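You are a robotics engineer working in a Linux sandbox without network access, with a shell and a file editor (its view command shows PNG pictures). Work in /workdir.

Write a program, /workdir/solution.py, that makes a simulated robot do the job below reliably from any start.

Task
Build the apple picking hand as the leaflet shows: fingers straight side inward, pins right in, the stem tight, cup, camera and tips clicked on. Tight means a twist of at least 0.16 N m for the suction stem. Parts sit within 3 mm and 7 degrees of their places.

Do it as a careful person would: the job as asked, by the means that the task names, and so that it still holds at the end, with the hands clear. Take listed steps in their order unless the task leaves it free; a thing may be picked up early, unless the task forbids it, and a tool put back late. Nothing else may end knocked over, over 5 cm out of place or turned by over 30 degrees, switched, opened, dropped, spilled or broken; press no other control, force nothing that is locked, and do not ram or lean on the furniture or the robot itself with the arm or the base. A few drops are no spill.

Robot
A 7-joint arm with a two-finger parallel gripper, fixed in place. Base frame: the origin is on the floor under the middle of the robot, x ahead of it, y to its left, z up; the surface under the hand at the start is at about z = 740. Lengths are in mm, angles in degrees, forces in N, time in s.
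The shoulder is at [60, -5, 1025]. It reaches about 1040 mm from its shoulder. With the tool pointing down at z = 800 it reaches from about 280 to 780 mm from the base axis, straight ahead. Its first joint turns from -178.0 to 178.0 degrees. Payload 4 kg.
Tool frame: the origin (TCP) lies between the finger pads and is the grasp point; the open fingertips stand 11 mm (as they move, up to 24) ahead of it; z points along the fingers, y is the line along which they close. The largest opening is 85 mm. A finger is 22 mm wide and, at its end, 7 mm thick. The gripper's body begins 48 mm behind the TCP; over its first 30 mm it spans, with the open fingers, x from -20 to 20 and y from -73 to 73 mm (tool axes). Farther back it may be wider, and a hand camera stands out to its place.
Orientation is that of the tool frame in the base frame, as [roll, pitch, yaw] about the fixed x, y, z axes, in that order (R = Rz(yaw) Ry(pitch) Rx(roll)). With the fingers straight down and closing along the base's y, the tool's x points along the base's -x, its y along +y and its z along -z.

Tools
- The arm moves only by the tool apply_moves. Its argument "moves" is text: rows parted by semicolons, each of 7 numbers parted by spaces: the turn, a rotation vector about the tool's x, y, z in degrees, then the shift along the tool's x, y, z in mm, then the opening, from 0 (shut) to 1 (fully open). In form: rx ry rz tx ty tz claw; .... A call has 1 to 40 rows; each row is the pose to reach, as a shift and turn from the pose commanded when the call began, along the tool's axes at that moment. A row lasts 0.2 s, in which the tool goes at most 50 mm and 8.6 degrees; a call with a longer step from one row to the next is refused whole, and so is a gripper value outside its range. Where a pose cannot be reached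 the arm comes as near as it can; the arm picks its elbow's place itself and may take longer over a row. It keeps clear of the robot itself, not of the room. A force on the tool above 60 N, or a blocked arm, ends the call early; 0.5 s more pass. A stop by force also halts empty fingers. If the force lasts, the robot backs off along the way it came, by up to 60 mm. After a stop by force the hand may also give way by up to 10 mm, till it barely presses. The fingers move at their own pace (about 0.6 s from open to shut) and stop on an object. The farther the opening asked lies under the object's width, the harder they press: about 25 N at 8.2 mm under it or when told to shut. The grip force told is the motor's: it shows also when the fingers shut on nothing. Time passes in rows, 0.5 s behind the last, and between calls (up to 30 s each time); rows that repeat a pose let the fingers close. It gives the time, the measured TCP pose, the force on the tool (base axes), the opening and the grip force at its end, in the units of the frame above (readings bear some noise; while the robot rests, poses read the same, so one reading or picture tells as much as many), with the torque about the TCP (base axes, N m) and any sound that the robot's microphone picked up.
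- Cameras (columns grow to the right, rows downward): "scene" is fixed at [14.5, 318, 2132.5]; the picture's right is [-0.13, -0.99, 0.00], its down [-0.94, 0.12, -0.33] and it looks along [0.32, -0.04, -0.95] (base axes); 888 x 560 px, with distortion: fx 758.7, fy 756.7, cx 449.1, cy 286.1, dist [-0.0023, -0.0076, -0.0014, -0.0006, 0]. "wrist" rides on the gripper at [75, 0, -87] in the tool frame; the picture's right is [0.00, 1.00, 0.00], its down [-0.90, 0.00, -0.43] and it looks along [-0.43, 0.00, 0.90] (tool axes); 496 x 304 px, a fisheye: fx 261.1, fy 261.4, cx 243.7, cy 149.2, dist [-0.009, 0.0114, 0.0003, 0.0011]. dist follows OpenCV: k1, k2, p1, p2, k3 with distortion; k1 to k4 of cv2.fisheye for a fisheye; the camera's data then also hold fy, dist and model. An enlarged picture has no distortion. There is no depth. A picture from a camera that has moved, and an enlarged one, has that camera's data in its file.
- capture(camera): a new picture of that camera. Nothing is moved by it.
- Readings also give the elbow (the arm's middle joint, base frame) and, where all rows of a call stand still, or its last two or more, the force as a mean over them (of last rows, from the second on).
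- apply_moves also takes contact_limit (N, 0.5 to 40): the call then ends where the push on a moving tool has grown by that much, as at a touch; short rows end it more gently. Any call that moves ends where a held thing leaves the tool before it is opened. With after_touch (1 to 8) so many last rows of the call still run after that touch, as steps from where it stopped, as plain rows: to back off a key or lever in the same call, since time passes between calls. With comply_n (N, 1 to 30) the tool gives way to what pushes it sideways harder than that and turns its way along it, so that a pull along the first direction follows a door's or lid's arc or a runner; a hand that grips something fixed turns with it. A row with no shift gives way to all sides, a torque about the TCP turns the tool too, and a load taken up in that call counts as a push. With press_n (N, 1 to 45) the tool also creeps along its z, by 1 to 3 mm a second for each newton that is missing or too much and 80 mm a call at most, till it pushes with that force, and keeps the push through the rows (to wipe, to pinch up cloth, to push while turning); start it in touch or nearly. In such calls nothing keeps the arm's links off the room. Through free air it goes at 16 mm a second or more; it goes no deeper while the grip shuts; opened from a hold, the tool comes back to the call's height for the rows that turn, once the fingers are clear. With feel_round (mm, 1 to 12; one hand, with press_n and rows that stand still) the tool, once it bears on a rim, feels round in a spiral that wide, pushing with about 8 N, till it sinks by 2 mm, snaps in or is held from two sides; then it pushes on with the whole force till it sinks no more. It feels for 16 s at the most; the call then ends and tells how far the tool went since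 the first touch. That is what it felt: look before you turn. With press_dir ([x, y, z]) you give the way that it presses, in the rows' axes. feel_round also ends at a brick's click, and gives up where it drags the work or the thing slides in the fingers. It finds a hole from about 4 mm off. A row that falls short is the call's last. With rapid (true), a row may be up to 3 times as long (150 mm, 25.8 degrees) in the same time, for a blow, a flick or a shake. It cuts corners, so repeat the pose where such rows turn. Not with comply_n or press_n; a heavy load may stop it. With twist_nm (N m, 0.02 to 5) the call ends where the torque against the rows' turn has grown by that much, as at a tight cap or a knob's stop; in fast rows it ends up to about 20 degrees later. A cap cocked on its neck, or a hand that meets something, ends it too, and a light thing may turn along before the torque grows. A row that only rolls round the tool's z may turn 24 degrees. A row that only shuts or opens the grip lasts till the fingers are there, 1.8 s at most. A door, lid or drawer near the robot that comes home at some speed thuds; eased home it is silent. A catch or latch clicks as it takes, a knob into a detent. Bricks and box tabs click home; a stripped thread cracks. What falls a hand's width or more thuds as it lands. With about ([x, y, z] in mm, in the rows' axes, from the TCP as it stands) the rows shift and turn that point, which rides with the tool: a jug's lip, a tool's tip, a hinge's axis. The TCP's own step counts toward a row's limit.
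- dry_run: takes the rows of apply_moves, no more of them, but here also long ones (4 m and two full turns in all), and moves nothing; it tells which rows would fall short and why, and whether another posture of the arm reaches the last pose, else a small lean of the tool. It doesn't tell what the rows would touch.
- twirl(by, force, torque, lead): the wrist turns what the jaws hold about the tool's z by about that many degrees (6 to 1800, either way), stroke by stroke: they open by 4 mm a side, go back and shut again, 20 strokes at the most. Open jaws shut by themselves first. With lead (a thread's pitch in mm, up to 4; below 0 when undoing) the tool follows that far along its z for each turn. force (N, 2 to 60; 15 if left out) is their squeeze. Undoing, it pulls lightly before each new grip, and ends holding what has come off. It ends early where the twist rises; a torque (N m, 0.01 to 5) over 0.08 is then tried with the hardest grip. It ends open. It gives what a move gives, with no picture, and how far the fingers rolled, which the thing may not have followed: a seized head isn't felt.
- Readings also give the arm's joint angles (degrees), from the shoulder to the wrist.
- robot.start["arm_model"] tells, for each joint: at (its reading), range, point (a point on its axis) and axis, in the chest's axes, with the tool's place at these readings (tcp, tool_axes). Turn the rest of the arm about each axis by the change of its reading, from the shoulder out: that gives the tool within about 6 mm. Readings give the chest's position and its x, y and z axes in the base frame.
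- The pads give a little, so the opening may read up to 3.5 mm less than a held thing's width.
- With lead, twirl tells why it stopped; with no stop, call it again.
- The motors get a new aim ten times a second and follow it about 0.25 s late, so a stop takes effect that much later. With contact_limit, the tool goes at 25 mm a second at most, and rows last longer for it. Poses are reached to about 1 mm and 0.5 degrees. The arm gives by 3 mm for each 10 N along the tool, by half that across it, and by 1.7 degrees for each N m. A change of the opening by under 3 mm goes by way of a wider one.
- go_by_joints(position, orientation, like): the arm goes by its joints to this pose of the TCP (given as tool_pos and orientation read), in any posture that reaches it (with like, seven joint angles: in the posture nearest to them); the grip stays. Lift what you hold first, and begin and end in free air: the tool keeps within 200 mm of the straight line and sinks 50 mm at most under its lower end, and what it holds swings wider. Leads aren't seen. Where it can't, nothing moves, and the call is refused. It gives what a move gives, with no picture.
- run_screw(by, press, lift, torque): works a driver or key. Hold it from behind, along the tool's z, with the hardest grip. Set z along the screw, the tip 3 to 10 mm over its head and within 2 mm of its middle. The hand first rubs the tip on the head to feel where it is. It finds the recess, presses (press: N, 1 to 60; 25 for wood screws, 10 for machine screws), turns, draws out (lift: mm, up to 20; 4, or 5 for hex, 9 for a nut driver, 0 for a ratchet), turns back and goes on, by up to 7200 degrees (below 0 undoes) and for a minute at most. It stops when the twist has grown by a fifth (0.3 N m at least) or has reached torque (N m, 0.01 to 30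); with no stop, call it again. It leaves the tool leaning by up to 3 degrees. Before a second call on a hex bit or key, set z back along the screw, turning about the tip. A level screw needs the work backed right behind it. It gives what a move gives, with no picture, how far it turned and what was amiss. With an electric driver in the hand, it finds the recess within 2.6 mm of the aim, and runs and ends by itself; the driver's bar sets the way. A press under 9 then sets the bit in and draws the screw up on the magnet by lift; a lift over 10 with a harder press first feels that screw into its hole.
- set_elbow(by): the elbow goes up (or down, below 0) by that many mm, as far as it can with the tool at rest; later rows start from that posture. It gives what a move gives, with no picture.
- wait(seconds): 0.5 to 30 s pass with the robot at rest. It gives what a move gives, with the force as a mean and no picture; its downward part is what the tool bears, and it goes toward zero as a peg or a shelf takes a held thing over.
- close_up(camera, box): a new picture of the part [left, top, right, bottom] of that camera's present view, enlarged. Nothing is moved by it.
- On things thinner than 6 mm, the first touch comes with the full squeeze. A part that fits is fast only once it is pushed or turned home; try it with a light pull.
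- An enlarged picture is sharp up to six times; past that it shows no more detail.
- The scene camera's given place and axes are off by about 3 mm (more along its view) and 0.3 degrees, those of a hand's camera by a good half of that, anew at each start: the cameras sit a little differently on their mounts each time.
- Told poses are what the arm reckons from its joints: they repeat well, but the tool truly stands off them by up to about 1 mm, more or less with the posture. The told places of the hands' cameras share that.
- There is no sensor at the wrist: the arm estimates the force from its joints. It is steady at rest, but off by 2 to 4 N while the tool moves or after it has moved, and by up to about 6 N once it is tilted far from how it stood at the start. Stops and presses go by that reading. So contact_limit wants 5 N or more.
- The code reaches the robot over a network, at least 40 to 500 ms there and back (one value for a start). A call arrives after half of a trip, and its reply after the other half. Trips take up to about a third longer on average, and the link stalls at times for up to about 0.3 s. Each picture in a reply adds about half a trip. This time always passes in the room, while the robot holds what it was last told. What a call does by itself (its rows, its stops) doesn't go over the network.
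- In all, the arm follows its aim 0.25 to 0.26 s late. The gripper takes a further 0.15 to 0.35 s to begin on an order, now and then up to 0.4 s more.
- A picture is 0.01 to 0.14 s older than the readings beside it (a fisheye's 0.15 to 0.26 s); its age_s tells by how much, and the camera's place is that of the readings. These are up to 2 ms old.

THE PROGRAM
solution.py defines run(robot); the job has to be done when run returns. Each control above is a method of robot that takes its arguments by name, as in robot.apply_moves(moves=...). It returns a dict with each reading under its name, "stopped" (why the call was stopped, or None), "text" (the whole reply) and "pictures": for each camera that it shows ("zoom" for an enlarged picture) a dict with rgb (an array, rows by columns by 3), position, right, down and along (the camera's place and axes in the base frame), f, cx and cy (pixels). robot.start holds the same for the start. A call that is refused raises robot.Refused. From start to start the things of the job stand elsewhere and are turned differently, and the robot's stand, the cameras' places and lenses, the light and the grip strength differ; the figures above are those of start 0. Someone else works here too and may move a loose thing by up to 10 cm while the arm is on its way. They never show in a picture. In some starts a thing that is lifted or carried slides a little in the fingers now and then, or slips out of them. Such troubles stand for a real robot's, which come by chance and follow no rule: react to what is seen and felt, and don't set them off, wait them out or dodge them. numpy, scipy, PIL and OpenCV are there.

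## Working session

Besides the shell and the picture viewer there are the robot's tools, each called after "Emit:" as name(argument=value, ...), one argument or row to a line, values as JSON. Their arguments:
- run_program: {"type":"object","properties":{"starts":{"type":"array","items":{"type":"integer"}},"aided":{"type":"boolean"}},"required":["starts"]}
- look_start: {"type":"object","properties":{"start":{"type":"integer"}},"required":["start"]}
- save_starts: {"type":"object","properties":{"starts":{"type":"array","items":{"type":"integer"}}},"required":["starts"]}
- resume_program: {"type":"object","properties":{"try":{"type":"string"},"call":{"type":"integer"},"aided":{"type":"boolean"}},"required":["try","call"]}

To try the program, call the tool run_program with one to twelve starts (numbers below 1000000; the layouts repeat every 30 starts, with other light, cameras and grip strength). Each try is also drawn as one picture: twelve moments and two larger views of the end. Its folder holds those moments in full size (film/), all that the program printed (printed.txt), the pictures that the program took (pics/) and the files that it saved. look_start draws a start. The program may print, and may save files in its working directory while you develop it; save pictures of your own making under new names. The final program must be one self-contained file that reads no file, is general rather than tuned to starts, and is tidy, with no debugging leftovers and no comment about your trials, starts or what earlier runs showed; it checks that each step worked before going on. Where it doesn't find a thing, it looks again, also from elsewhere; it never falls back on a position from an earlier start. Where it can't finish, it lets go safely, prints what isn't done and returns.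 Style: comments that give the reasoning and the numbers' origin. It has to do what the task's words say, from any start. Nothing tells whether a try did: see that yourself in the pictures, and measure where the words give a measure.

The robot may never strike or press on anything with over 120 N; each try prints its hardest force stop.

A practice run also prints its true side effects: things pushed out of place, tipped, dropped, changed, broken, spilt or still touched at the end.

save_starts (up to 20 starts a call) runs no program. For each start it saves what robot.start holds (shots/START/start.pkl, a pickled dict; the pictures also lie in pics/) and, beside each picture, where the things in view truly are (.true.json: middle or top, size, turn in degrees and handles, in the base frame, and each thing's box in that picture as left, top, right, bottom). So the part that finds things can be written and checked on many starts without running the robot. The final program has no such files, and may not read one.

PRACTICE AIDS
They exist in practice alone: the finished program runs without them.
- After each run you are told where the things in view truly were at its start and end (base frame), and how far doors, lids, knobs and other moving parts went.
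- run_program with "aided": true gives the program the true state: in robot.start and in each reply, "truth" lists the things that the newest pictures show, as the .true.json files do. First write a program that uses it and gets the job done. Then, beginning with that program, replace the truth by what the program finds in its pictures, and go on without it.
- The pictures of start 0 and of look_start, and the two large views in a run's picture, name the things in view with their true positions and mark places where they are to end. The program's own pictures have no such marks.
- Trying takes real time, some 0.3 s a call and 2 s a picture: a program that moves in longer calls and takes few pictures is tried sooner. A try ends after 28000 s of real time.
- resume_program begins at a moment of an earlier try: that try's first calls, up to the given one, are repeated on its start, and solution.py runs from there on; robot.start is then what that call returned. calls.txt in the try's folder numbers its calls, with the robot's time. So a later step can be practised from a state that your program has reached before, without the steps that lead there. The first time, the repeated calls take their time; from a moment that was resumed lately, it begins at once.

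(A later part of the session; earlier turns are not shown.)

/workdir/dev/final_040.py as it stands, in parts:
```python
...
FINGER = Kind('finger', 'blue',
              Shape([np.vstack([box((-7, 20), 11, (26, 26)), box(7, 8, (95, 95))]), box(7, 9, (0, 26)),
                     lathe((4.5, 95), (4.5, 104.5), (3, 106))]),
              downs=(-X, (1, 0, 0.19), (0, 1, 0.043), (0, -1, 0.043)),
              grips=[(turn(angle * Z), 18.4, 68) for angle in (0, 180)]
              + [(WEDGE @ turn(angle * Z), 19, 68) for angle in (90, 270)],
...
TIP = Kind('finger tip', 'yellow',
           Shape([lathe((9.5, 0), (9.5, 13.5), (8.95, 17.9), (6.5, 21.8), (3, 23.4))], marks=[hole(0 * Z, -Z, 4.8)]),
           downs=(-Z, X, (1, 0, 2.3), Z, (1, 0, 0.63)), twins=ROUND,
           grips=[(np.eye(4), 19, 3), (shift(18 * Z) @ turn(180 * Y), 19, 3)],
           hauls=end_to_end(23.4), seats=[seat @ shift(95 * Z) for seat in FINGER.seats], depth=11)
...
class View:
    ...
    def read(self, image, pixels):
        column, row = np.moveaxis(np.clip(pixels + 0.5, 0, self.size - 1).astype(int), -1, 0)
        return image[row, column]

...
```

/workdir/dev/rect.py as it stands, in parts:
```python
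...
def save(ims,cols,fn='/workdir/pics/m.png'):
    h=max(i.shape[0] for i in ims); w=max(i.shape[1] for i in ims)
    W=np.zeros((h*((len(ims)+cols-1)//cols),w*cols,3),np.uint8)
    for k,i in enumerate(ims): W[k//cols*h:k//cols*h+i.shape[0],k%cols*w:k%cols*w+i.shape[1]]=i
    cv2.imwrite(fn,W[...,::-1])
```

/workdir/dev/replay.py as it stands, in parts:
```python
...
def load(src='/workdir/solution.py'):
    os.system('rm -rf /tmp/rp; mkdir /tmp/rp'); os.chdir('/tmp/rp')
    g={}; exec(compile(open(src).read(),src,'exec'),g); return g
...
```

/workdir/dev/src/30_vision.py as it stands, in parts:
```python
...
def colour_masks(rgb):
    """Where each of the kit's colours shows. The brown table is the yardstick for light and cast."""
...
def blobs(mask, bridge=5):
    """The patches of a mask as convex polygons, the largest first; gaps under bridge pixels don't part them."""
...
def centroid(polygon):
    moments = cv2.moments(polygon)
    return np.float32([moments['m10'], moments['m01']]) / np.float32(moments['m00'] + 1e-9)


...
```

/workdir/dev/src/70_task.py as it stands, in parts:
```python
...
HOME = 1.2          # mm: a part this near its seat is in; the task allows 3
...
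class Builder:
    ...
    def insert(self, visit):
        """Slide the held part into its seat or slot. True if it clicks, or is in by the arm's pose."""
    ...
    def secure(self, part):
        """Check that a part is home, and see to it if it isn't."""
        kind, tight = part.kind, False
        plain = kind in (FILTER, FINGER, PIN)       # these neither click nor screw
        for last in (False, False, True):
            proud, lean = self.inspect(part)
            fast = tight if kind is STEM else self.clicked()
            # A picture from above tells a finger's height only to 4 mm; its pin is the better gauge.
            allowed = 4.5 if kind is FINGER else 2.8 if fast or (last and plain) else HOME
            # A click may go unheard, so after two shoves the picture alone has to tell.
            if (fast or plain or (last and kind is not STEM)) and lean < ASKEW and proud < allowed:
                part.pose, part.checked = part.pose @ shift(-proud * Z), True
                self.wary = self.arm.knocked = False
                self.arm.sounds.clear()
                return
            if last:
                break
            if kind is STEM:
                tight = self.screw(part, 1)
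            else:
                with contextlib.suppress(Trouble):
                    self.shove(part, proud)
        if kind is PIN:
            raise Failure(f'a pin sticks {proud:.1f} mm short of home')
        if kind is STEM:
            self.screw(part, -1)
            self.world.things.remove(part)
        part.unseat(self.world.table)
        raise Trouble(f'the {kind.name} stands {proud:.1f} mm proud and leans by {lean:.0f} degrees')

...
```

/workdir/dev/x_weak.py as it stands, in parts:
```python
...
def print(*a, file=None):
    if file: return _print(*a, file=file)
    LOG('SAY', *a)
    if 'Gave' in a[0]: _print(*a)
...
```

Emit:
run_program(
  starts=[222,212],
)

```text
start 222: the program ran to its end; ended at 888 s after 414 calls; force stops 0; side effects: none; picture: runs/041_start222/film.png
truly, at the start (base frame, mm): picker finger middle [715.0, 375.0, 805.0], turned -88.0 degrees; locking pin middle [655.0, -16.0, 774.0], turned -91.0 degrees; picker finger middle [717.0, 325.0, 805.0], turned -88.0 degrees; locking pin middle [654.0, -66.0, 774.0], turned -91.0 degrees; picker finger middle [719.0, 275.0, 805.0], turned -88.0 degrees; locking pin middle [653.0, -116.0, 774.0], turned -91.0 degrees; air filter middle [576.0, 200.0, 753.0], turned 108.0 degrees; finger tip middle [504.0, 135.0, 752.0], turned 164.0 degrees; finger tip middle [617.0, 305.0, 752.0], turned -175.0 degrees; finger tip middle [508.0, 300.0, 752.0], turned -105.0 degrees; suction stem middle [538.0, -8.0, 758.0], turned -28.0 degrees; suction cup middle [399.0, -104.0, 759.0], turned 54.0 degrees; camera module middle [644.0, -212.0, 748.0], turned -62.0 degrees
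truly, at the end (base frame, mm): picker finger middle [676.0, 155.0, 845.0], turned 60.0 degrees; locking pin middle [597.0, 110.0, 802.0], turned -90.0 degrees; picker finger middle [676.0, 65.0, 845.0], turned -60.0 degrees; locking pin middle [676.0, 64.0, 802.0], turned 29.0 degrees; picker finger middle [597.0, 110.0, 845.0], turned -180.0 degrees; locking pin middle [677.0, 156.0, 802.0], turned 151.0 degrees; finger tip middle [673.0, 70.0, 899.0], turned 164.0 degrees; finger tip middle [673.0, 150.0, 899.0], turned -174.0 degrees; finger tip middle [604.0, 110.0, 899.0], turned -105.0 degrees; suction stem middle [650.0, 110.0, 835.0], turned 80.0 degrees; suction cup middle [650.0, 110.0, 861.0], turned 53.0 degrees; camera module middle [695.0, 110.0, 811.0], turned -90.0 degrees; leaflet middle [888.0, 179.0, 873.0], turned -91.0 degrees; finger holder middle [717.0, 331.0, 754.0], turned -88.0 degrees; pin holder middle [649.0, -66.0, 762.0], turned -91.0 degrees; camera holder middle [719.0, -195.0, 752.0], turned -101.0 degrees
[38] Trying again, since the arm stopped in row 7: the held thing left the tool.
[39] Trying again, since the suction stem slipped out of the fingers.
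[223] Trying again, since the arm stopped in row 2: the held thing left the tool.
[224] Trying again, since the finger slipped out of the fingers.
[412] The hand is built.
[414] calls 414 sim 888.4 real 592

start 212: the program ran to its end; ended at 773 s after 323 calls; force stops 0; side effects: none; picture: runs/041_start212/film.png
truly, at the start (base frame, mm): picker finger middle [602.0, 525.0, 805.0], turned -91.0 degrees; locking pin middle [635.0, 120.0, 774.0], turned -94.0 degrees; picker finger middle [601.0, 475.0, 805.0], turned -91.0 degrees; locking pin middle [631.0, 71.0, 774.0], turned -94.0 degrees; picker finger middle [600.0, 425.0, 805.0], turned -91.0 degrees; locking pin middle [627.0, 21.0, 774.0], turned -94.0 degrees; air filter middle [662.0, 267.0, 753.0], turned 174.0 degrees; finger tip middle [482.0, 255.0, 752.0], turned 5.0 degrees; finger tip middle [424.0, 339.0, 752.0], turned 79.0 degrees; finger tip middle [540.0, 563.0, 752.0], turned -104.0 degrees; suction stem middle [525.0, 131.0, 758.0], turned 95.0 degrees; suction cup middle [376.0, -8.0, 759.0], turned 108.0 degrees; camera module middle [462.0, 75.0, 757.0], turned -109.0 degrees
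truly, at the end (base frame, mm): picker finger middle [547.0, 211.0, 845.0], turned 180.0 degrees; locking pin middle [626.0, 256.0, 802.0], turned 150.0 degrees; picker finger middle [626.0, 256.0, 845.0], turned 60.0 degrees; locking pin middle [626.0, 164.0, 802.0], turned 29.0 degrees; picker finger middle [626.0, 165.0, 845.0], turned -60.0 degrees; locking pin middle [547.0, 211.0, 802.0], turned -91.0 degrees; finger tip middle [623.0, 170.0, 899.0], turned 4.0 degrees; finger tip middle [554.0, 211.0, 899.0], turned 78.0 degrees; finger tip middle [623.0, 250.0, 899.0], turned -103.0 degrees; suction stem middle [600.0, 210.0, 835.0], turned 98.0 degrees; suction cup middle [600.0, 210.0, 861.0], turned 108.0 degrees; camera module middle [645.0, 211.0, 811.0], turned -89.0 degrees; leaflet middle [828.0, 317.0, 873.0], turned -87.0 degrees; pin holder middle [627.0, 70.0, 762.0], turned -95.0 degrees; finger holder middle [601.0, 482.0, 754.0], turned -91.0 degrees
[321] The hand is built.
[323] calls 323 sim 772.5 real 493
```

```bash
cd /workdir; cat > solution.py <<'E'
def run(robot):
    r = robot.capture(camera='wrist')
    for t in r.get('truth') or robot.start.get('truth') or []:
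        print(str(t)[:170])
E
```

```text
(no output)
```

Emit:
resume_program(
  try="040_start222",
  call=461,
  aided=true,
)

```text
start 222: the program ran to its end; ended at 949 s after 1 calls; force stops 0; side effects: none; picture: runs/042_start222/film.png
truly, at the start (base frame, mm): picker finger middle [715.0, 375.0, 805.0], turned -88.0 degrees; locking pin middle [655.0, -16.0, 774.0], turned -91.0 degrees; picker finger middle [717.0, 325.0, 805.0], turned -88.0 degrees; locking pin middle [654.0, -66.0, 774.0], turned -91.0 degrees; picker finger middle [719.0, 275.0, 805.0], turned -88.0 degrees; locking pin middle [653.0, -116.0, 774.0], turned -91.0 degrees; air filter middle [576.0, 200.0, 753.0], turned 108.0 degrees; finger tip middle [504.0, 135.0, 752.0], turned 164.0 degrees; finger tip middle [617.0, 305.0, 752.0], turned -175.0 degrees; finger tip middle [508.0, 300.0, 752.0], turned -105.0 degrees; suction stem middle [538.0, -8.0, 758.0], turned -28.0 degrees; suction cup middle [399.0, -104.0, 759.0], turned 54.0 degrees; camera module middle [644.0, -212.0, 748.0], turned -62.0 degrees
truly, at the end (base frame, mm): picker finger middle [597.0, 110.0, 845.0], turned 180.0 degrees; picker finger middle [676.0, 64.0, 845.0], turned -60.0 degrees; locking pin middle [676.0, 64.0, 802.0], turned 30.0 degrees; picker finger middle [676.0, 155.0, 845.0], turned 60.0 degrees; finger tip middle [673.0, 70.0, 899.0], turned 164.0 degrees; finger tip middle [604.0, 110.0, 899.0], turned -174.0 degrees; finger tip middle [673.0, 150.0, 899.0], turned -105.0 degrees; suction stem middle [650.0, 110.0, 835.0], turned -17.0 degrees; suction cup middle [650.0, 110.0, 861.0], turned 58.0 degrees; camera module middle [695.0, 110.0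, 811.0], turned -91.0 degrees; pin holder middle [649.0, -65.0, 762.0], turned -91.0 degrees; leaflet middle [888.0, 179.0, 873.0], turned -91.0 degrees; finger holder middle [717.0, 331.0, 754.0], turned -88.0 degrees; camera holder middle [719.0, -195.0, 752.0], turned -101.0 degrees
{'name': 'picker finger', 'centre': [597.0, 110.0, 845.0], 'size': [27.0, 22.0, 106.0], 'yaw': 180.0, 'tilt': 0, 'foot_top_z': [792.0, 898.0]}
{'name': 'locking pin', 'centre': [597.0, 110.0, 802.0], 'size': [13.0, 13.0, 43.0], 'yaw': -90.0, 'tilt': 93, 'foot_top_z': [794.0, 809.0]}
{'name': 'picker finger', 'centre': [676.0, 64.0, 845.0], 'size': [27.0, 22.0, 106.0], 'yaw': -60.0, 'tilt': 0, 'foot_top_z': [792.0, 898.0]}
{'name': 'locking pin', 'centre': [676.0, 64.0, 802.0], 'size': [13.0, 13.0, 43.0], 'yaw': 30.0, 'tilt': 93, 'foot_top_z': [793.0, 810.0]}
{'name': 'picker finger', 'centre': [676.0, 155.0, 845.0], 'size': [27.0, 22.0, 106.0], 'yaw': 60.0, 'tilt': 0, 'foot_top_z': [792.0, 898.0]}
{'name': 'locking pin', 'centre': [677.0, 157.0, 802.0], 'size': [13.0, 13.0, 43.0], 'yaw': 152.0, 'tilt': 93, 'foot_top_z': [793.0, 810.0]}
{'name': 'air filter', 'centre': [650.0, 110.0, 824.0], 'size': [12.0, 12.0, 26.0], 'yaw': 107.0, 'tilt': 0, 'foot_top_z': [811.0, 837.0]}
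{'name': 'finger tip', 'centre': [673.0, 70.0, 899.0], 'size': [19.0, 19.0, 24.0], 'yaw': 164.0, 'tilt': 1, 'foot_top_z': [887.0, 911.0]}
{'name': 'finger tip', 'centre': [604.0, 110.0, 899.0], 'size': [19.0, 19.0, 24.0], 'yaw': -174.0, 'tilt': 1, 'foot_top_z': [887.0, 911.0]}
{'name': 'finger tip', 'centre': [673.0, 150.0, 899.0], 'size': [19.0, 19.0, 24.0], 'yaw': -105.0, 'tilt': 0, 'foot_top_z': [887.0, 911.0]}
{'name': 'suction stem', 'centre': [650.0, 110.0, 835.0], 'size': [31.0, 31.0, 36.0], 'yaw': -17.0, 'tilt': 0, 'foot_top_z': [817.0, 854.0]}
{'name': 'suction cup', 'centre': [650.0, 110.0, 861.0], 'size': [40.0, 40.0, 38.0], 'yaw': 58.0, 'tilt': 0, 'foot_top_z': [842.0, 880.0]}
{'name': 'camera module', 'centre': [695.0, 110.0, 811.0], 'size': [28.0, 16.0, 35.0], 'yaw': -91.0, 'tilt': 0, 'foot_top_z': [794.0, 829.0]}
{'name': 'pin holder', 'centre': [649.0, -65.0, 762.0], 'size': [150.0, 60.0, 44.0], 'yaw': -91.0, 'tilt': 0, 'foot_top_z': [740.0, 784.0]}
{'name': 'leaflet', 'centre': [888.0, 179.0, 873.0], 'size': [420.0, 193.0, 265.0], 'yaw': -91.0, 'tilt': 0, 'foot_top_z': [740.0, 1005.0]}
{'name': 'finger holder', 'centre': [717.0, 331.0, 754.0], 'size': [160.0, 60.0, 28.0], 'yaw': -88.0, 'tilt': 0, 'foot_top_z': [740.0, 768.0]}
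```

```bash
cd /workdir/dev; python - <<'E'
p='src/70_task.py'; s=open(p).read()
old="""            # A picture from above tells a finger's height only to 4 mm; its pin is the better gauge.
            allowed = 4.5 if kind is FINGER else 2.8 if fast or (last and plain) else HOME
"""
new="""            # A picture from above tells the height of a finger or its tip only to 4 mm;
            # the finger's pin and the tip's click are the better gauges.
            gauged = kind is FINGER or (kind is TIP and fast)
            allowed = 4.5 if gauged else 2.8 if fast or (last and plain) else HOME
"""
assert s.count(old)==1; open(p,'w').write(s.replace(old,new))
E
./build.sh final; diff final_040.py ../solution.py; grep -n -E "LOG|pickle|open\(|truth|imwrite" ../solution.py
```

```text
2316 ../solution.py
2233,2234c2233,2236
<             # A picture from above tells a finger's height only to 4 mm; its pin is the better gauge.
<             allowed = 4.5 if kind is FINGER else 2.8 if fast or (last and plain) else HOME
---
>             # A picture from above tells the height of a finger or its tip only to 4 mm;
>             # the finger's pin and the tip's click are the better gauges.
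>             gauged = kind is FINGER or (kind is TIP and fast)
>             allowed = 4.5 if gauged else 2.8 if fast or (last and plain) else HOME
```

Emit:
run_program(
  starts=[224,225,226,227,228,229,252,263,278,302,334,357],
)

```text
start 224: the program ran to its end; ended at 743 s after 312 calls; force stops 0; side effects: none; picture: runs/043_start224/film.png
truly, at the start (base frame, mm): picker finger middle [697.0, 412.0, 805.0], turned -99.0 degrees; locking pin middle [595.0, 4.0, 774.0], turned -68.0 degrees; picker finger middle [689.0, 363.0, 805.0], turned -99.0 degrees; locking pin middle [613.0, -42.0, 774.0], turned -68.0 degrees; picker finger middle [681.0, 313.0, 805.0], turned -99.0 degrees; locking pin middle [632.0, -89.0, 774.0], turned -68.0 degrees; air filter middle [692.0, 36.0, 753.0], turned 173.0 degrees; finger tip middle [425.0, 219.0, 752.0], turned -6.0 degrees; finger tip middle [441.0, 271.0, 752.0], turned 7.0 degrees; finger tip middle [415.0, 322.0, 752.0], turned 63.0 degrees; suction stem middle [481.0, -25.0, 758.0], turned 29.0 degrees; suction cup middle [482.0, -116.0, 759.0], turned 130.0 degrees; camera module middle [705.0, -33.0, 757.0], turned 106.0 degrees; pin holder middle [609.0, -44.0, 762.0], turned -68.0 degrees; camera holder middle [600.0, -220.0, 752.0], turned -90.0 degrees
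truly, at the end (base frame, mm): picker finger middle [626.0, 155.0, 845.0], turned 60.0 degrees; locking pin middle [547.0, 110.0, 802.0], turned -90.0 degrees; picker finger middle [547.0, 110.0, 845.0], turned -180.0 degrees; picker finger middle [626.0, 65.0, 845.0], turned -60.0 degrees; locking pin middle [626.0, 156.0, 802.0], turned 151.0 degrees; finger tip middle [554.0, 110.0, 899.0], turned -6.0 degrees; finger tip middle [623.0, 150.0, 899.0], turned 6.0 degrees; finger tip middle [623.0, 70.0, 899.0], turned 63.0 degrees; suction stem middle [600.0, 110.0, 835.0], turned 55.0 degrees; suction cup middle [600.0, 110.0, 861.0], turned 130.0 degrees; camera module middle [645.0, 110.0, 812.0], turned 90.0 degrees; pin holder middle [608.0, -43.0, 762.0], turned -68.0 degrees; leaflet middle [915.0, 130.0, 873.0], turned -90.0 degrees; camera holder middle [600.0, -220.0, 752.0], turned -90.0 degrees; finger holder middle [690.0, 369.0, 754.0], turned -99.0 degrees
The hand is built.

start 225: the program ran to its end; ended at 633 s after 298 calls; force stops 0; side effects: none; picture: runs/043_start225/film.png
truly, at the start (base frame, mm): picker finger middle [578.0, 467.0, 805.0], turned -92.0 degrees; locking pin middle [580.0, 118.0, 774.0], turned -89.0 degrees; picker finger middle [576.0, 417.0, 805.0], turned -92.0 degrees; locking pin middle [581.0, 68.0, 774.0], turned -89.0 degrees; picker finger middle [574.0, 367.0, 805.0], turned -92.0 degrees; locking pin middle [582.0, 18.0, 774.0], turned -89.0 degrees; air filter middle [375.0, 62.0, 753.0], turned -172.0 degrees; finger tip middle [501.0, 382.0, 752.0], turned 10.0 degrees; finger tip middle [359.0, 368.0, 752.0], turned -75.0 degrees; finger tip middle [508.0, 525.0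, 752.0], turned 44.0 degrees; suction stem middle [452.0, 231.0, 758.0], turned 7.0 degrees; suction cup middle [476.0, 45.0, 759.0], turned 178.0 degrees; camera module middle [628.0, -175.0, 757.0], turned 180.0 degrees; pin holder middle [576.0, 68.0, 762.0], turned -89.0 degrees; finger holder middle [577.0, 423.0, 754.0], turned -92.0 degrees
truly, at the end (base frame, mm): picker finger middle [576.0, 256.0, 845.0], turned 60.0 degrees; locking pin middle [576.0, 257.0, 802.0], turned 150.0 degrees; picker finger middle [497.0, 210.0, 845.0], turned -180.0 degrees; locking pin middle [577.0, 164.0, 802.0], turned 30.0 degrees; picker finger middle [576.0, 165.0, 845.0], turned -60.0 degrees; locking pin middle [497.0, 210.0, 802.0], turned -90.0 degrees; finger tip middle [573.0, 250.0, 899.0], turned 10.0 degrees; finger tip middle [573.0, 171.0, 899.0], turned -75.0 degrees; finger tip middle [504.0, 210.0, 899.0], turned 44.0 degrees; suction stem middle [550.0, 210.0, 835.0], turned 7.0 degrees; suction cup middle [550.0, 210.0, 861.0], turned 178.0 degrees; camera module middle [595.0, 211.0, 811.0], turned -90.0 degrees; pin holder middle [576.0, 68.0, 762.0], turned -89.0 degrees; finger holder middle [577.0, 423.0, 754.0], turned -92.0 degrees; leaflet middle [805.0, 290.0, 873.0], turned -83.0 degrees; camera holder middle [550.0, -120.0, 752.0], turned -90.0 degrees
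The hand is built.

start 226: the program ran to its end; ended at 749 s after 297 calls; force stops 0; side effects: none; picture: runs/043_start226/film.png
truly, at the start (base frame, mm): picker finger middle [647.0, 319.0, 805.0], turned -103.0 degrees; locking pin middle [662.0, -152.0, 774.0], turned -88.0 degrees; picker finger middle [636.0, 270.0, 805.0], turned -103.0 degrees; locking pin middle [663.0, -202.0, 774.0], turned -88.0 degrees; picker finger middle [625.0, 221.0, 805.0], turned -103.0 degrees; locking pin middle [665.0, -252.0, 774.0], turned -88.0 degrees; air filter middle [424.0, -338.0, 753.0], turned 176.0 degrees; finger tip middle [606.0, 89.0, 752.0], turned -5.0 degrees; finger tip middle [435.0, 169.0, 752.0], turned -168.0 degrees; finger tip middle [562.0, 139.0, 752.0], turned 3.0 degrees; suction stem middle [591.0, -106.0, 758.0], turned -172.0 degrees; suction cup middle [575.0, -233.0, 759.0], turned 16.0 degrees; camera module middle [698.0, -28.0, 757.0], turned -140.0 degrees; finger holder middle [638.0, 277.0, 754.0], turned -103.0 degrees
truly, at the end (base frame, mm): picker finger middle [627.0, 56.0, 845.0], turned 60.0 degrees; locking pin middle [547.0, 10.0, 802.0], turned -90.0 degrees; picker finger middle [548.0, 10.0, 845.0], turned -180.0 degrees; locking pin middle [626.0, -36.0, 802.0], turned 30.0 degrees; picker finger middle [626.0, -35.0, 845.0], turned -60.0 degrees; locking pin middle [626.0, 57.0, 802.0], turned 150.0 degrees; finger tip middle [623.0, 50.0, 899.0], turned -4.0 degrees; finger tip middle [554.0, 10.0, 899.0], turned -168.0 degrees; finger tip middle [623.0, -30.0, 899.0], turned 3.0 degrees; suction stem middle [600.0, 10.0, 835.0], turned -166.0 degrees; suction cup middle [600.0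, 10.0, 861.0], turned 17.0 degrees; camera module middle [645.0, 10.0, 811.0], turned -90.0 degrees; leaflet middle [862.0, 53.0, 873.0], turned -95.0 degrees; finger holder middle [637.0, 277.0, 754.0], turned -103.0 degrees; pin holder middle [658.0, -201.0, 762.0], turned -88.0 degrees
The hand is built.

start 227: the program ran to its end; ended at 403 s after 155 calls; force stops 0; side effects: picker cup on the floor; picture: runs/043_start227/film.png
truly, at the start (base frame, mm): picker finger middle [653.0, 350.0, 805.0], turned -96.0 degrees; locking pin middle [627.0, 48.0, 774.0], turned -86.0 degrees; picker finger middle [648.0, 300.0, 805.0], turned -96.0 degrees; locking pin middle [631.0, -2.0, 774.0], turned -86.0 degrees; picker finger middle [643.0, 251.0, 805.0], turned -96.0 degrees; locking pin middle [635.0, -52.0, 774.0], turned -86.0 degrees; air filter middle [528.0, 74.0, 753.0], turned 81.0 degrees; finger tip middle [479.0, 259.0, 752.0], turned -111.0 degrees; finger tip middle [558.0, 375.0, 752.0], turned -176.0 degrees; finger tip middle [481.0, 337.0, 752.0], turned 179.0 degrees; suction stem middle [553.0, -28.0, 758.0], turned 48.0 degrees; suction cup middle [482.0, -72.0, 759.0], turned 3.0 degrees; camera module middle [735.0, -139.0, 757.0], turned -94.0 degrees; finger holder middle [649.0, 307.0, 754.0], turned -96.0 degrees; pin holder middle [626.0, -2.0, 762.0], turned -86.0 degrees; leaflet middle [819.0, 235.0, 873.0], turned -91.0 degrees
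truly, at the end (base frame, mm): picker finger middle [653.0, 350.0, 805.0], turned -96.0 degrees; locking pin middle [627.0, 48.0, 774.0], turned -86.0 degrees; picker finger middle [648.0, 300.0, 805.0], turned -96.0 degrees; locking pin middle [631.0, -2.0, 774.0], turned -86.0 degrees; picker finger middle [643.0, 251.0, 805.0], turned -96.0 degrees; locking pin middle [635.0, -52.0, 774.0], turned -86.0 degrees; finger tip middle [479.0, 259.0, 752.0], turned -111.0 degrees; finger tip middle [558.0, 375.0, 752.0], turned -176.0 degrees; finger tip middle [481.0, 337.0, 752.0], turned 179.0 degrees; suction stem middle [600.0, 160.0, 835.0], turned 53.0 degrees; suction cup middle [118.0, -237.0, 17.0], turned -127.0 degrees; camera module middle [735.0, -139.0, 757.0], turned -94.0 degrees
Trying again, since the arm stopped in row 14: the held thing left the tool.
Trying again, since the suction cup slipped out of the fingers.
Gave up, since no suction cup was found. Not done: suction cup, camera, finger, pin, finger tip.

start 228: the program ran to its end; ended at 735 s after 298 calls; force stops 0; side effects: none; picture: runs/043_start228/film.png
truly, at the start (base frame, mm): picker finger middle [610.0, 316.0, 805.0], turned -105.0 degrees; locking pin middle [628.0, -55.0, 774.0], turned -123.0 degrees; picker finger middle [597.0, 268.0, 805.0], turned -105.0 degrees; locking pin middle [601.0, -97.0, 774.0], turned -123.0 degrees; picker finger middle [585.0, 219.0, 805.0], turned -105.0 degrees; locking pin middle [573.0, -139.0, 774.0], turned -123.0 degrees; air filter middle [666.0, 85.0, 753.0], turned 40.0 degrees; finger tip middle [412.0, 126.0, 752.0], turned -129.0 degrees; finger tip middle [428.0, 257.0, 752.0], turned -86.0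 degrees; finger tip middle [485.0, 318.0, 752.0], turned -117.0 degrees; suction stem middle [366.0, 62.0, 758.0], turned 5.0 degrees; suction cup middle [443.0, -243.0, 759.0], turned -22.0 degrees; camera module middle [496.0, -273.0, 757.0], turned -109.0 degrees; camera holder middle [550.0, -220.0, 752.0], turned -90.0 degrees; pin holder middle [597.0, -94.0, 762.0], turned -123.0 degrees
truly, at the end (base frame, mm): picker finger middle [576.0, 155.0, 845.0], turned 60.0 degrees; locking pin middle [577.0, 157.0, 802.0], turned 151.0 degrees; picker finger middle [497.0, 110.0, 845.0], turned 180.0 degrees; picker finger middle [576.0, 64.0, 845.0], turned -60.0 degrees; locking pin middle [497.0, 110.0, 802.0], turned -90.0 degrees; finger tip middle [573.0, 150.0, 899.0], turned -130.0 degrees; finger tip middle [573.0, 70.0, 899.0], turned -86.0 degrees; finger tip middle [504.0, 110.0, 899.0], turned -119.0 degrees; suction stem middle [550.0, 110.0, 835.0], turned 11.0 degrees; suction cup middle [550.0, 110.0, 861.0], turned -22.0 degrees; camera module middle [595.0, 111.0, 812.0], turned -90.0 degrees; finger holder middle [599.0, 274.0, 754.0], turned -105.0 degrees; pin holder middle [596.0, -94.0, 762.0], turned -123.0 degrees; leaflet middle [811.0, 194.0, 873.0], turned -85.0 degrees; camera holder middle [550.0, -220.0, 752.0], turned -90.0 degrees
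The hand is built.

start 229: the program ran to its end; ended at 730 s after 302 calls; force stops 0; side effects: none; picture: runs/043_start229/film.png
truly, at the start (base frame, mm): picker finger middle [695.0, 335.0, 805.0], turned -97.0 degrees; locking pin middle [671.0, 19.0, 774.0], turned -67.0 degrees; picker finger middle [689.0, 285.0, 805.0], turned -97.0 degrees; locking pin middle [690.0, -27.0, 774.0], turned -67.0 degrees; picker finger middle [682.0, 236.0, 805.0], turned -97.0 degrees; locking pin middle [710.0, -73.0, 774.0], turned -67.0 degrees; air filter middle [547.0, 91.0, 753.0], turned -7.0 degrees; finger tip middle [410.0, 186.0, 752.0], turned -43.0 degrees; finger tip middle [433.0, 273.0, 752.0], turned 20.0 degrees; finger tip middle [642.0, 437.0, 752.0], turned 163.0 degrees; suction stem middle [537.0, 44.0, 758.0], turned -103.0 degrees; suction cup middle [479.0, -170.0, 759.0], turned 0.0 degrees; camera module middle [634.0, -238.0, 757.0], turned 114.0 degrees; camera holder middle [600.0, -170.0, 752.0], turned -90.0 degrees; pin holder middle [686.0, -29.0, 762.0], turned -67.0 degrees
truly, at the end (base frame, mm): picker finger middle [626.0, 206.0, 845.0], turned 60.0 degrees; locking pin middle [547.0, 160.0, 802.0], turned -90.0 degrees; picker finger middle [547.0, 160.0, 845.0], turned 180.0 degrees; picker finger middle [626.0, 114.0, 845.0], turned -60.0 degrees; locking pin middle [627.0, 206.0, 802.0], turned 150.0 degrees; finger tip middle [623.0, 200.0, 899.0], turned -43.0 degrees; finger tip middle [623.0, 120.0, 899.0], turned 21.0 degrees; finger tip middle [554.0, 160.0, 899.0], turned 164.0 degrees; suction stem middle [600.0, 160.0, 835.0], turned -93.0 degrees; suction cup middle [600.0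, 160.0, 861.0], turned 0.0 degrees; camera module middle [645.0, 161.0, 811.0], turned 89.0 degrees; finger holder middle [690.0, 292.0, 754.0], turned -97.0 degrees; pin holder middle [685.0, -29.0, 762.0], turned -67.0 degrees; leaflet middle [879.0, 279.0, 873.0], turned -93.0 degrees; camera holder middle [600.0, -170.0, 752.0], turned -90.0 degrees
The hand is built.

start 252: the program ran to its end; ended at 812 s after 326 calls; force stops 0; side effects: none; picture: runs/043_start252/film.png
truly, at the start (base frame, mm): picker finger middle [715.0, 375.0, 805.0], turned -88.0 degrees; locking pin middle [655.0, -15.0, 774.0], turned -91.0 degrees; picker finger middle [717.0, 325.0, 805.0], turned -88.0 degrees; locking pin middle [654.0, -65.0, 774.0], turned -91.0 degrees; picker finger middle [719.0, 275.0, 805.0], turned -88.0 degrees; locking pin middle [653.0, -115.0, 774.0], turned -91.0 degrees; air filter middle [576.0, 200.0, 753.0], turned 108.0 degrees; finger tip middle [504.0, 136.0, 752.0], turned 164.0 degrees; finger tip middle [617.0, 305.0, 752.0], turned -175.0 degrees; finger tip middle [508.0, 300.0, 752.0], turned -105.0 degrees; suction stem middle [538.0, -8.0, 758.0], turned -28.0 degrees; suction cup middle [399.0, -104.0, 759.0], turned 54.0 degrees; camera module middle [644.0, -212.0, 748.0], turned -62.0 degrees
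truly, at the end (base frame, mm): picker finger middle [676.0, 156.0, 845.0], turned 60.0 degrees; locking pin middle [597.0, 110.0, 802.0], turned -90.0 degrees; picker finger middle [676.0, 65.0, 845.0], turned -60.0 degrees; locking pin middle [677.0, 64.0, 802.0], turned 30.0 degrees; picker finger middle [597.0, 110.0, 845.0], turned -180.0 degrees; locking pin middle [676.0, 157.0, 802.0], turned 152.0 degrees; finger tip middle [673.0, 150.0, 899.0], turned 164.0 degrees; finger tip middle [604.0, 110.0, 899.0], turned -175.0 degrees; finger tip middle [673.0, 71.0, 899.0], turned -105.0 degrees; suction stem middle [650.0, 110.0, 835.0], turned -17.0 degrees; suction cup middle [650.0, 110.0, 861.0], turned 54.0 degrees; camera module middle [695.0, 111.0, 811.0], turned -90.0 degrees; pin holder middle [648.0, -65.0, 762.0], turned -91.0 degrees; leaflet middle [888.0, 179.0, 873.0], turned -91.0 degrees; finger holder middle [717.0, 332.0, 754.0], turned -88.0 degrees; camera holder middle [719.0, -195.0, 752.0], turned -101.0 degrees
The hand is built.

start 263: the program ran to its end; ended at 791 s after 360 calls; force stops 0; side effects: none; picture: runs/043_start263/film.png
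truly, at the start (base frame, mm): picker finger middle [805.0, -206.0, 805.0], turned -127.0 degrees; locking pin middle [608.0, -449.0, 774.0], turned -156.0 degrees; picker finger middle [775.0, -246.0, 805.0], turned -127.0 degrees; locking pin middle [562.0, -469.0, 774.0], turned -156.0 degrees; picker finger middle [745.0, -286.0, 805.0], turned -127.0 degrees; locking pin middle [517.0, -489.0, 774.0], turned -156.0 degrees; air filter middle [621.0, -192.0, 753.0], turned -140.0 degrees; finger tip middle [512.0, -196.0, 752.0], turned -120.0 degrees; finger tip middle [664.0, -262.0, 752.0], turned -129.0 degrees; finger tip middle [583.0, -109.0, 752.0], turned -73.0 degrees; suction stem middle [476.0, -347.0, 758.0], turned 97.0 degrees; suction cup middle [459.0, -589.0, 759.0], turned 134.0 degrees; camera module middle [284.0, -532.0, 757.0], turned -22.0 degrees
truly, at the end (base frame, mm): picker finger middle [535.0, -310.0, 845.0], turned 135.0 degrees; locking pin middle [625.0, -333.0, 802.0], turned 100.0 degrees; picker finger middle [624.0, -333.0, 845.0], turned 15.0 degrees; locking pin middle [559.0, -398.0, 802.0], turned -16.0 degrees; picker finger middle [559.0, -397.0, 845.0], turned -105.0 degrees; locking pin middle [535.0, -309.0, 802.0], turned -135.0 degrees; finger tip middle [540.0, -314.0, 899.0], turned -120.0 degrees; finger tip middle [617.0, -335.0, 899.0], turned -130.0 degrees; finger tip middle [561.0, -391.0, 899.0], turned -72.0 degrees; suction stem middle [573.0, -347.0, 835.0], turned 100.0 degrees; suction cup middle [573.0, -347.0, 861.0], turned 134.0 degrees; camera module middle [604.0, -379.0, 812.0], turned 45.0 degrees; pin holder middle [559.0, -469.0, 762.0], turned -157.0 degrees; leaflet middle [805.0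, -478.0, 873.0], turned -131.0 degrees; finger holder middle [779.0, -241.0, 754.0], turned -128.0 degrees
The hand is built.

start 278: the program ran to its end; ended at 734 s after 350 calls; force stops 0; side effects: none; picture: runs/043_start278/film.png
truly, at the start (base frame, mm): picker finger middle [831.0, -82.0, 805.0], turned -111.0 degrees; locking pin middle [571.0, -478.0, 774.0], turned -138.0 degrees; picker finger middle [812.0, -128.0, 805.0], turned -111.0 degrees; locking pin middle [534.0, -512.0, 774.0], turned -138.0 degrees; picker finger middle [794.0, -175.0, 805.0], turned -111.0 degrees; locking pin middle [497.0, -545.0, 774.0], turned -138.0 degrees; air filter middle [568.0, -229.0, 753.0], turned 177.0 degrees; finger tip middle [566.0, -171.0, 752.0], turned 106.0 degrees; finger tip middle [624.0, -62.0, 752.0], turned -45.0 degrees; finger tip middle [731.0, -201.0, 752.0], turned 171.0 degrees; suction stem middle [585.0, -382.0, 758.0], turned 81.0 degrees; suction cup middle [294.0, -339.0, 759.0], turned 64.0 degrees; camera module middle [478.0, -306.0, 757.0], turned 103.0 degrees
truly, at the end (base frame, mm): picker finger middle [630.0, -327.0, 845.0], turned -105.0 degrees; locking pin middle [695.0, -262.0, 802.0], turned 108.0 degrees; picker finger middle [694.0, -263.0, 845.0], turned 15.0 degrees; locking pin middle [606.0, -238.0, 802.0], turned -135.0 degrees; picker finger middle [606.0, -239.0, 845.0], turned 135.0 degrees; locking pin middle [629.0, -328.0, 802.0], turned -18.0 degrees; finger tip middle [611.0, -243.0, 899.0], turned 106.0 degrees; finger tip middle [631.0, -320.0, 899.0], turned -44.0 degrees; finger tip middle [688.0, -264.0, 899.0], turned 155.0 degrees; suction stem middle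 [643.0, -276.0, 835.0], turned 80.0 degrees; suction cup middle [643.0, -276.0, 861.0], turned 64.0 degrees; camera module middle [676.0, -307.0, 811.0], turned 45.0 degrees; leaflet middle [885.0, -394.0, 873.0], turned -116.0 degrees; finger holder middle [815.0, -122.0, 754.0], turned -111.0 degrees; pin holder middle [530.0, -509.0, 762.0], turned -138.0 degrees
The hand is built.

start 302: the program ran to its end; ended at 831 s after 376 calls; force stops 0; side effects: none; picture: runs/043_start302/film.png
truly, at the start (base frame, mm): picker finger middle [602.0, 525.0, 805.0], turned -91.0 degrees; locking pin middle [635.0, 120.0, 774.0], turned -94.0 degrees; picker finger middle [601.0, 475.0, 805.0], turned -91.0 degrees; locking pin middle [631.0, 71.0, 774.0], turned -94.0 degrees; picker finger middle [600.0, 425.0, 805.0], turned -91.0 degrees; locking pin middle [627.0, 21.0, 774.0], turned -94.0 degrees; air filter middle [662.0, 267.0, 753.0], turned 174.0 degrees; finger tip middle [482.0, 255.0, 752.0], turned 5.0 degrees; finger tip middle [424.0, 339.0, 752.0], turned 79.0 degrees; finger tip middle [540.0, 563.0, 752.0], turned -104.0 degrees; suction stem middle [525.0, 131.0, 758.0], turned 95.0 degrees; suction cup middle [376.0, -8.0, 759.0], turned 108.0 degrees; camera module middle [462.0, 75.0, 757.0], turned -109.0 degrees; camera holder middle [600.0, -120.0, 752.0], turned -90.0 degrees; pin holder middle [627.0, 71.0, 762.0], turned -94.0 degrees
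truly, at the end (base frame, mm): picker finger middle [626.0, 256.0, 845.0], turned 60.0 degrees; locking pin middle [627.0, 256.0, 802.0], turned 147.0 degrees; picker finger middle [548.0, 210.0, 845.0], turned 180.0 degrees; locking pin middle [627.0, 164.0, 802.0], turned 31.0 degrees; picker finger middle [626.0, 165.0, 845.0], turned -60.0 degrees; locking pin middle [547.0, 210.0, 802.0], turned -90.0 degrees; finger tip middle [554.0, 210.0, 899.0], turned 5.0 degrees; finger tip middle [623.0, 170.0, 899.0], turned 82.0 degrees; finger tip middle [623.0, 250.0, 899.0], turned -103.0 degrees; suction stem middle [600.0, 210.0, 835.0], turned 108.0 degrees; suction cup middle [600.0, 210.0, 861.0], turned 109.0 degrees; camera module middle [645.0, 210.0, 811.0], turned -90.0 degrees; leaflet middle [828.0, 317.0, 873.0], turned -87.0 degrees; pin holder middle [626.0, 71.0, 762.0], turned -95.0 degrees; finger holder middle [601.0, 482.0, 754.0], turned -91.0 degrees
Trying again, since the air filter slipped out of the fingers.
The hand is built.

start 334: the program ran to its end; ended at 745 s after 344 calls; force stops 0; side effects: none; picture: runs/043_start334/film.png
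truly, at the start (base frame, mm): picker finger middle [699.0, 395.0, 805.0], turned -86.0 degrees; locking pin middle [724.0, 68.0, 774.0], turned -117.0 degrees; picker finger middle [702.0, 345.0, 805.0], turned -86.0 degrees; locking pin middle [702.0, 23.0, 774.0], turned -117.0 degrees; picker finger middle [706.0, 296.0, 805.0], turned -86.0 degrees; locking pin middle [679.0, -21.0, 774.0], turned -117.0 degrees; air filter middle [578.0, 137.0, 753.0], turned -164.0 degrees; finger tip middle [613.0, 290.0, 752.0], turned -177.0 degrees; finger tip middle [586.0, 338.0, 752.0], turned -164.0 degrees; finger tip middle [550.0, 517.0, 752.0], turned 90.0 degrees; suction stem middle [506.0, 185.0, 758.0], turned 79.0 degrees; suction cup middle [464.0, 6.0, 759.0], turned 85.0 degrees; camera module middle [754.0, -137.0, 757.0], turned -14.0 degrees; camera holder middle [650.0, -120.0, 752.0], turned -90.0 degrees; pin holder middle [697.0, 25.0, 762.0], turned -117.0 degrees
truly, at the end (base frame, mm): picker finger middle [597.0, 210.0, 845.0], turned -180.0 degrees; locking pin middle [676.0, 257.0, 802.0], turned 151.0 degrees; picker finger middle [676.0, 165.0, 845.0], turned -60.0 degrees; picker finger middle [676.0, 256.0, 845.0], turned 60.0 degrees; locking pin middle [597.0, 210.0, 802.0], turned -91.0 degrees; finger tip middle [604.0, 210.0, 899.0], turned -178.0 degrees; finger tip middle [673.0, 171.0, 899.0], turned -164.0 degrees; finger tip middle [673.0, 250.0, 899.0], turned 60.0 degrees; suction stem middle [650.0, 210.0, 835.0], turned 82.0 degrees; suction cup middle [650.0, 210.0, 861.0], turned 85.0 degrees; camera module middle [695.0, 211.0, 811.0], turned 90.0 degrees; finger holder middle [702.0, 352.0, 754.0], turned -86.0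 degrees; leaflet middle [881.0, 171.0, 873.0], turned -92.0 degrees; pin holder middle [697.0, 25.0, 762.0], turned -117.0 degrees
Trying again, since the suction stem is no longer where it was.
The hand is built.

start 357: the program ran to its end; ended at 751 s after 316 calls; force stops 0; side effects: none; picture: runs/043_start357/film.png
truly, at the start (base frame, mm): picker finger middle [622.0, 432.0, 805.0], turned -92.0 degrees; locking pin middle [602.0, 67.0, 774.0], turned -87.0 degrees; picker finger middle [620.0, 382.0, 805.0], turned -92.0 degrees; locking pin middle [605.0, 17.0, 774.0], turned -87.0 degrees; picker finger middle [618.0, 332.0, 805.0], turned -92.0 degrees; locking pin middle [608.0, -33.0, 774.0], turned -87.0 degrees; air filter middle [709.0, -172.0, 753.0], turned 139.0 degrees; finger tip middle [605.0, 261.0, 752.0], turned 79.0 degrees; finger tip middle [355.0, 340.0, 752.0], turned 61.0 degrees; finger tip middle [382.0, 454.0, 752.0], turned 95.0 degrees; suction stem middle [348.0, 112.0, 758.0], turned -56.0 degrees; suction cup middle [404.0, -75.0, 759.0], turned -92.0 degrees; camera module middle [414.0, 133.0, 757.0], turned 125.0 degrees
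truly, at the end (base frame, mm): picker finger middle [576.0, 206.0, 845.0], turned 60.0 degrees; locking pin middle [577.0, 114.0, 802.0], turned 28.0 degrees; picker finger middle [497.0, 161.0, 845.0], turned 180.0 degrees; locking pin middle [497.0, 160.0, 802.0], turned -90.0 degrees; picker finger middle [576.0, 115.0, 845.0], turned -60.0 degrees; locking pin middle [576.0, 207.0, 802.0], turned 150.0 degrees; finger tip middle [573.0, 120.0, 899.0], turned 80.0 degrees; finger tip middle [504.0, 161.0, 899.0], turned 50.0 degrees; finger tip middle [573.0, 200.0, 899.0], turned 95.0 degrees; suction stem middle [550.0, 160.0, 835.0], turned -48.0 degrees; suction cup middle [550.0, 160.0, 861.0], turned -92.0 degrees; camera module middle [595.0, 161.0, 811.0], turned 90.0 degrees; leaflet middle [784.0, 87.0, 873.0], turned -86.0 degrees; pin holder middle [601.0, 16.0, 762.0], turned -87.0 degrees; finger holder middle [620.0, 388.0, 754.0], turned -92.0 degrees; camera holder middle [550.0, -170.0, 752.0], turned -90.0 degrees
Trying again, since the jaws did not close on the finger tip.
The hand is built.
```

View /workdir/runs/043_start227/film.png

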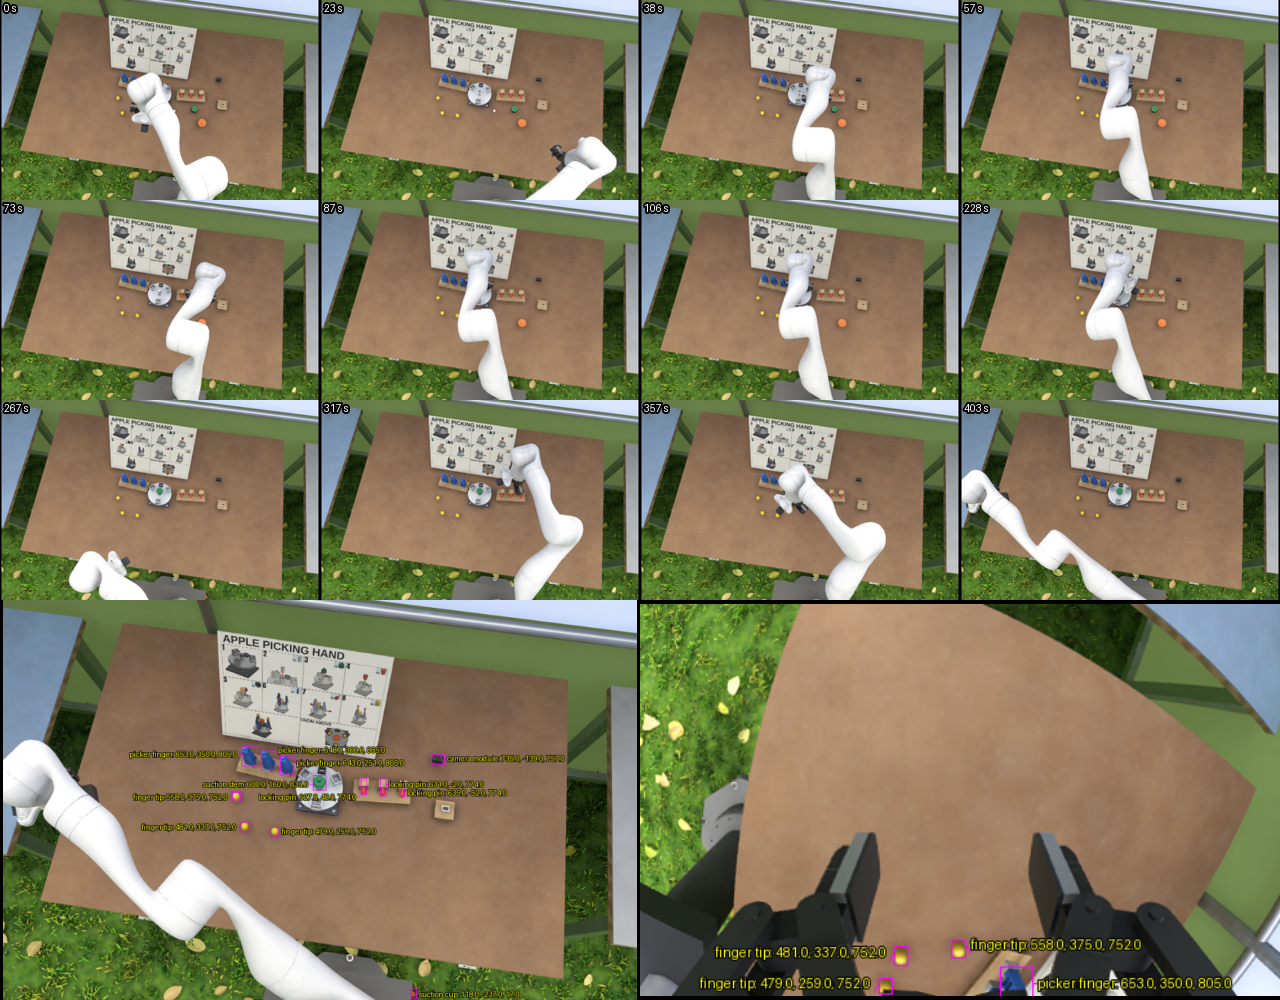

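```bash
cd /workdir/runs; sed -n 48,85p 043_start227/calls.txt | awk '{printf "%s:%s:%s ", $1,$2,substr($4,1,1)}'; echo; ls 043_start227/pics | grep -v json | sed -n 14,32p | tr '\n' ' '; echo; grep -l "slipped" */printed.txt | wc -l; for f in $(ls 02[4-9]*/printed.txt 03[0129]*/printed.txt 04*/printed.txt); do grep -H -E "slipped|Gave up" $f; done | sed 's/printed.txt//; s/Trying again, since the//; s/out of the fingers//' | cut -c1-110
```

```text
48:80.1:a 49:82.0:a 50:83.8:a 51:86.9:a 52:87.1:c 53:88.3:a 54:89.5:a 55:91.8:a 56:94.0:a 57:95.1:a 58:96.5:a 59:98.4:a 60:98.5:c 61:99.8:a 62:100.9:a 63:103.7:a 64:105.7:a 65:107.9:a 66:108.9:a 67:173.2:t 68:227.9:t 69:229.4:a 70:231.2:a 71:231.4:c 72:234.3:a 73:235.6:a 74:235.7:c 75:238.0:a 76:239.8:a 77:239.9:c 78:241.6:a 79:244.4:a 80:246.3:a 81:248.2:a 82:251.7:a 83:253.4:a 84:254.8:a 85:256.3:a 
025_zoom.png 029_zoom.png 037_zoom.png 047_zoom.png 051_zoom.png 053_zoom.png 057_zoom.png 065_zoom.png 074_zoom.png 089_zoom.png 092_zoom.png 095_zoom.png 106_zoom.png 108_zoom.png 112_zoom.png 114_zoom.png 117_zoom.png 121_zoom.png 123_zoom.png 
27
025_start48/:[89]  camera slipped .
025_start48/:[104]  camera slipped .
025_start75/:[302] Gave up, since no pin was found. Not done: pin, finger tip.
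026_start126/:[18]  air filter slipped .
028_start22/: pin slipped .
028_start22/: pin slipped .
028_start23/: finger slipped .
028_start23/:Gave up, since no finger was found. Not done: finger, pin, finger tip.
028_start28/:Gave up, since the hand has no room to take the pin. Not done: pin, finger tip.
028_start29/: air filter slipped .
028_start29/: air filter slipped .
029_start23/:[227] Gave up, since the hand has no room to take the pin. Not done: pin, finger tip.
029_start28/:[89]  camera slipped .
029_start28/:[269] Gave up, since the hand has no room to take the pin. Not done: pin, finger tip.
030_start22/:[45]  suction stem slipped .
030_start22/:[274]  pin slipped .
030_start52/:[186]  finger slipped .
030_start52/:[200]  finger slipped .
030_start55/:[41]  suction stem slipped .
031_start85/:[121]  finger slipped .
039_start203/: air filter slipped .
040_start212/: finger slipped .
040_start212/: finger slipped .
040_start216/: finger slipped .
040_start218/: suction cup slipped .
040_start222/: suction cup slipped .
041_start222/:[39]  suction stem slipped .
041_start222/:[224]  finger slipped .
043_start227/: suction cup slipped .
043_start227/:Gave up, since no suction cup was found. Not done: suction cup, camera, finger, pin, finger tip.
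043_start302/: air filter slipped .
```

```bash
cd /workdir/runs; cat 043_start224/pics/$(ls 043_start224/pics | grep json | tail -1) | tr -d ' \n' | cut -c1-400; echo; cat > ../dev/pins.py <<'E'
import sys,glob,json,numpy as np,cv2
from PIL import Image, ImageDraw
sys.path.insert(0,'/workdir'); import solution as S
rows=[]
for d in sys.argv[1:]:
    fs=sorted(glob.glob(d+'/pics/*_zoom.png')); js=[json.load(open(f[:-3]+'json')) for f in fs]
    near=js[-1]['f']
    nf=[f for f,j in zip(fs,js) if abs(j['f']-near)<1]
    tiles=[]
    for f in nf[:-6][-3:]:
        im=Image.open(f).convert('RGB'); m=S.colour_masks(np.array(im))['red']; m[:, :im.size[0]//3]=0; m[:,2*im.size[0]//3:]=0
        b=S.blobs(m); c=S.centroid(b[0]) if b else np.array(im.size)/2
        t=im.crop((c[0]-200,c[1]-230,c[0]+200,c[1]+130)).resize((210,189)); ImageDraw.Draw(t).text((2,2),d[-3:]+' '+f[-12:-9],fill=(255,255,0)); tiles.append(np.array(t))
    rows.append(np.hstack(tiles))
if len(rows)%2: rows.append(rows[0]*0)
Image.fromarray(np.vstack([np.hstack(rows[k:k+2]) for k in range(0,len(rows),2)])).save('/workdir/pics/m.png')
E
python ../dev/pins.py 043_start{224,228,229,334,226,252}; rm -rf /workdir/__pycache__
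```

```text
{"position":[583.4,136.4,1045.0],"right":[0.8646,0.5024,0.0054],"down":[0.4472,-0.7743,0.4476],"along":[0.2291,-0.3846,-0.8942],"f":574.2,"cx":246.9,"cy":218.3,"age_s":0.177}
```

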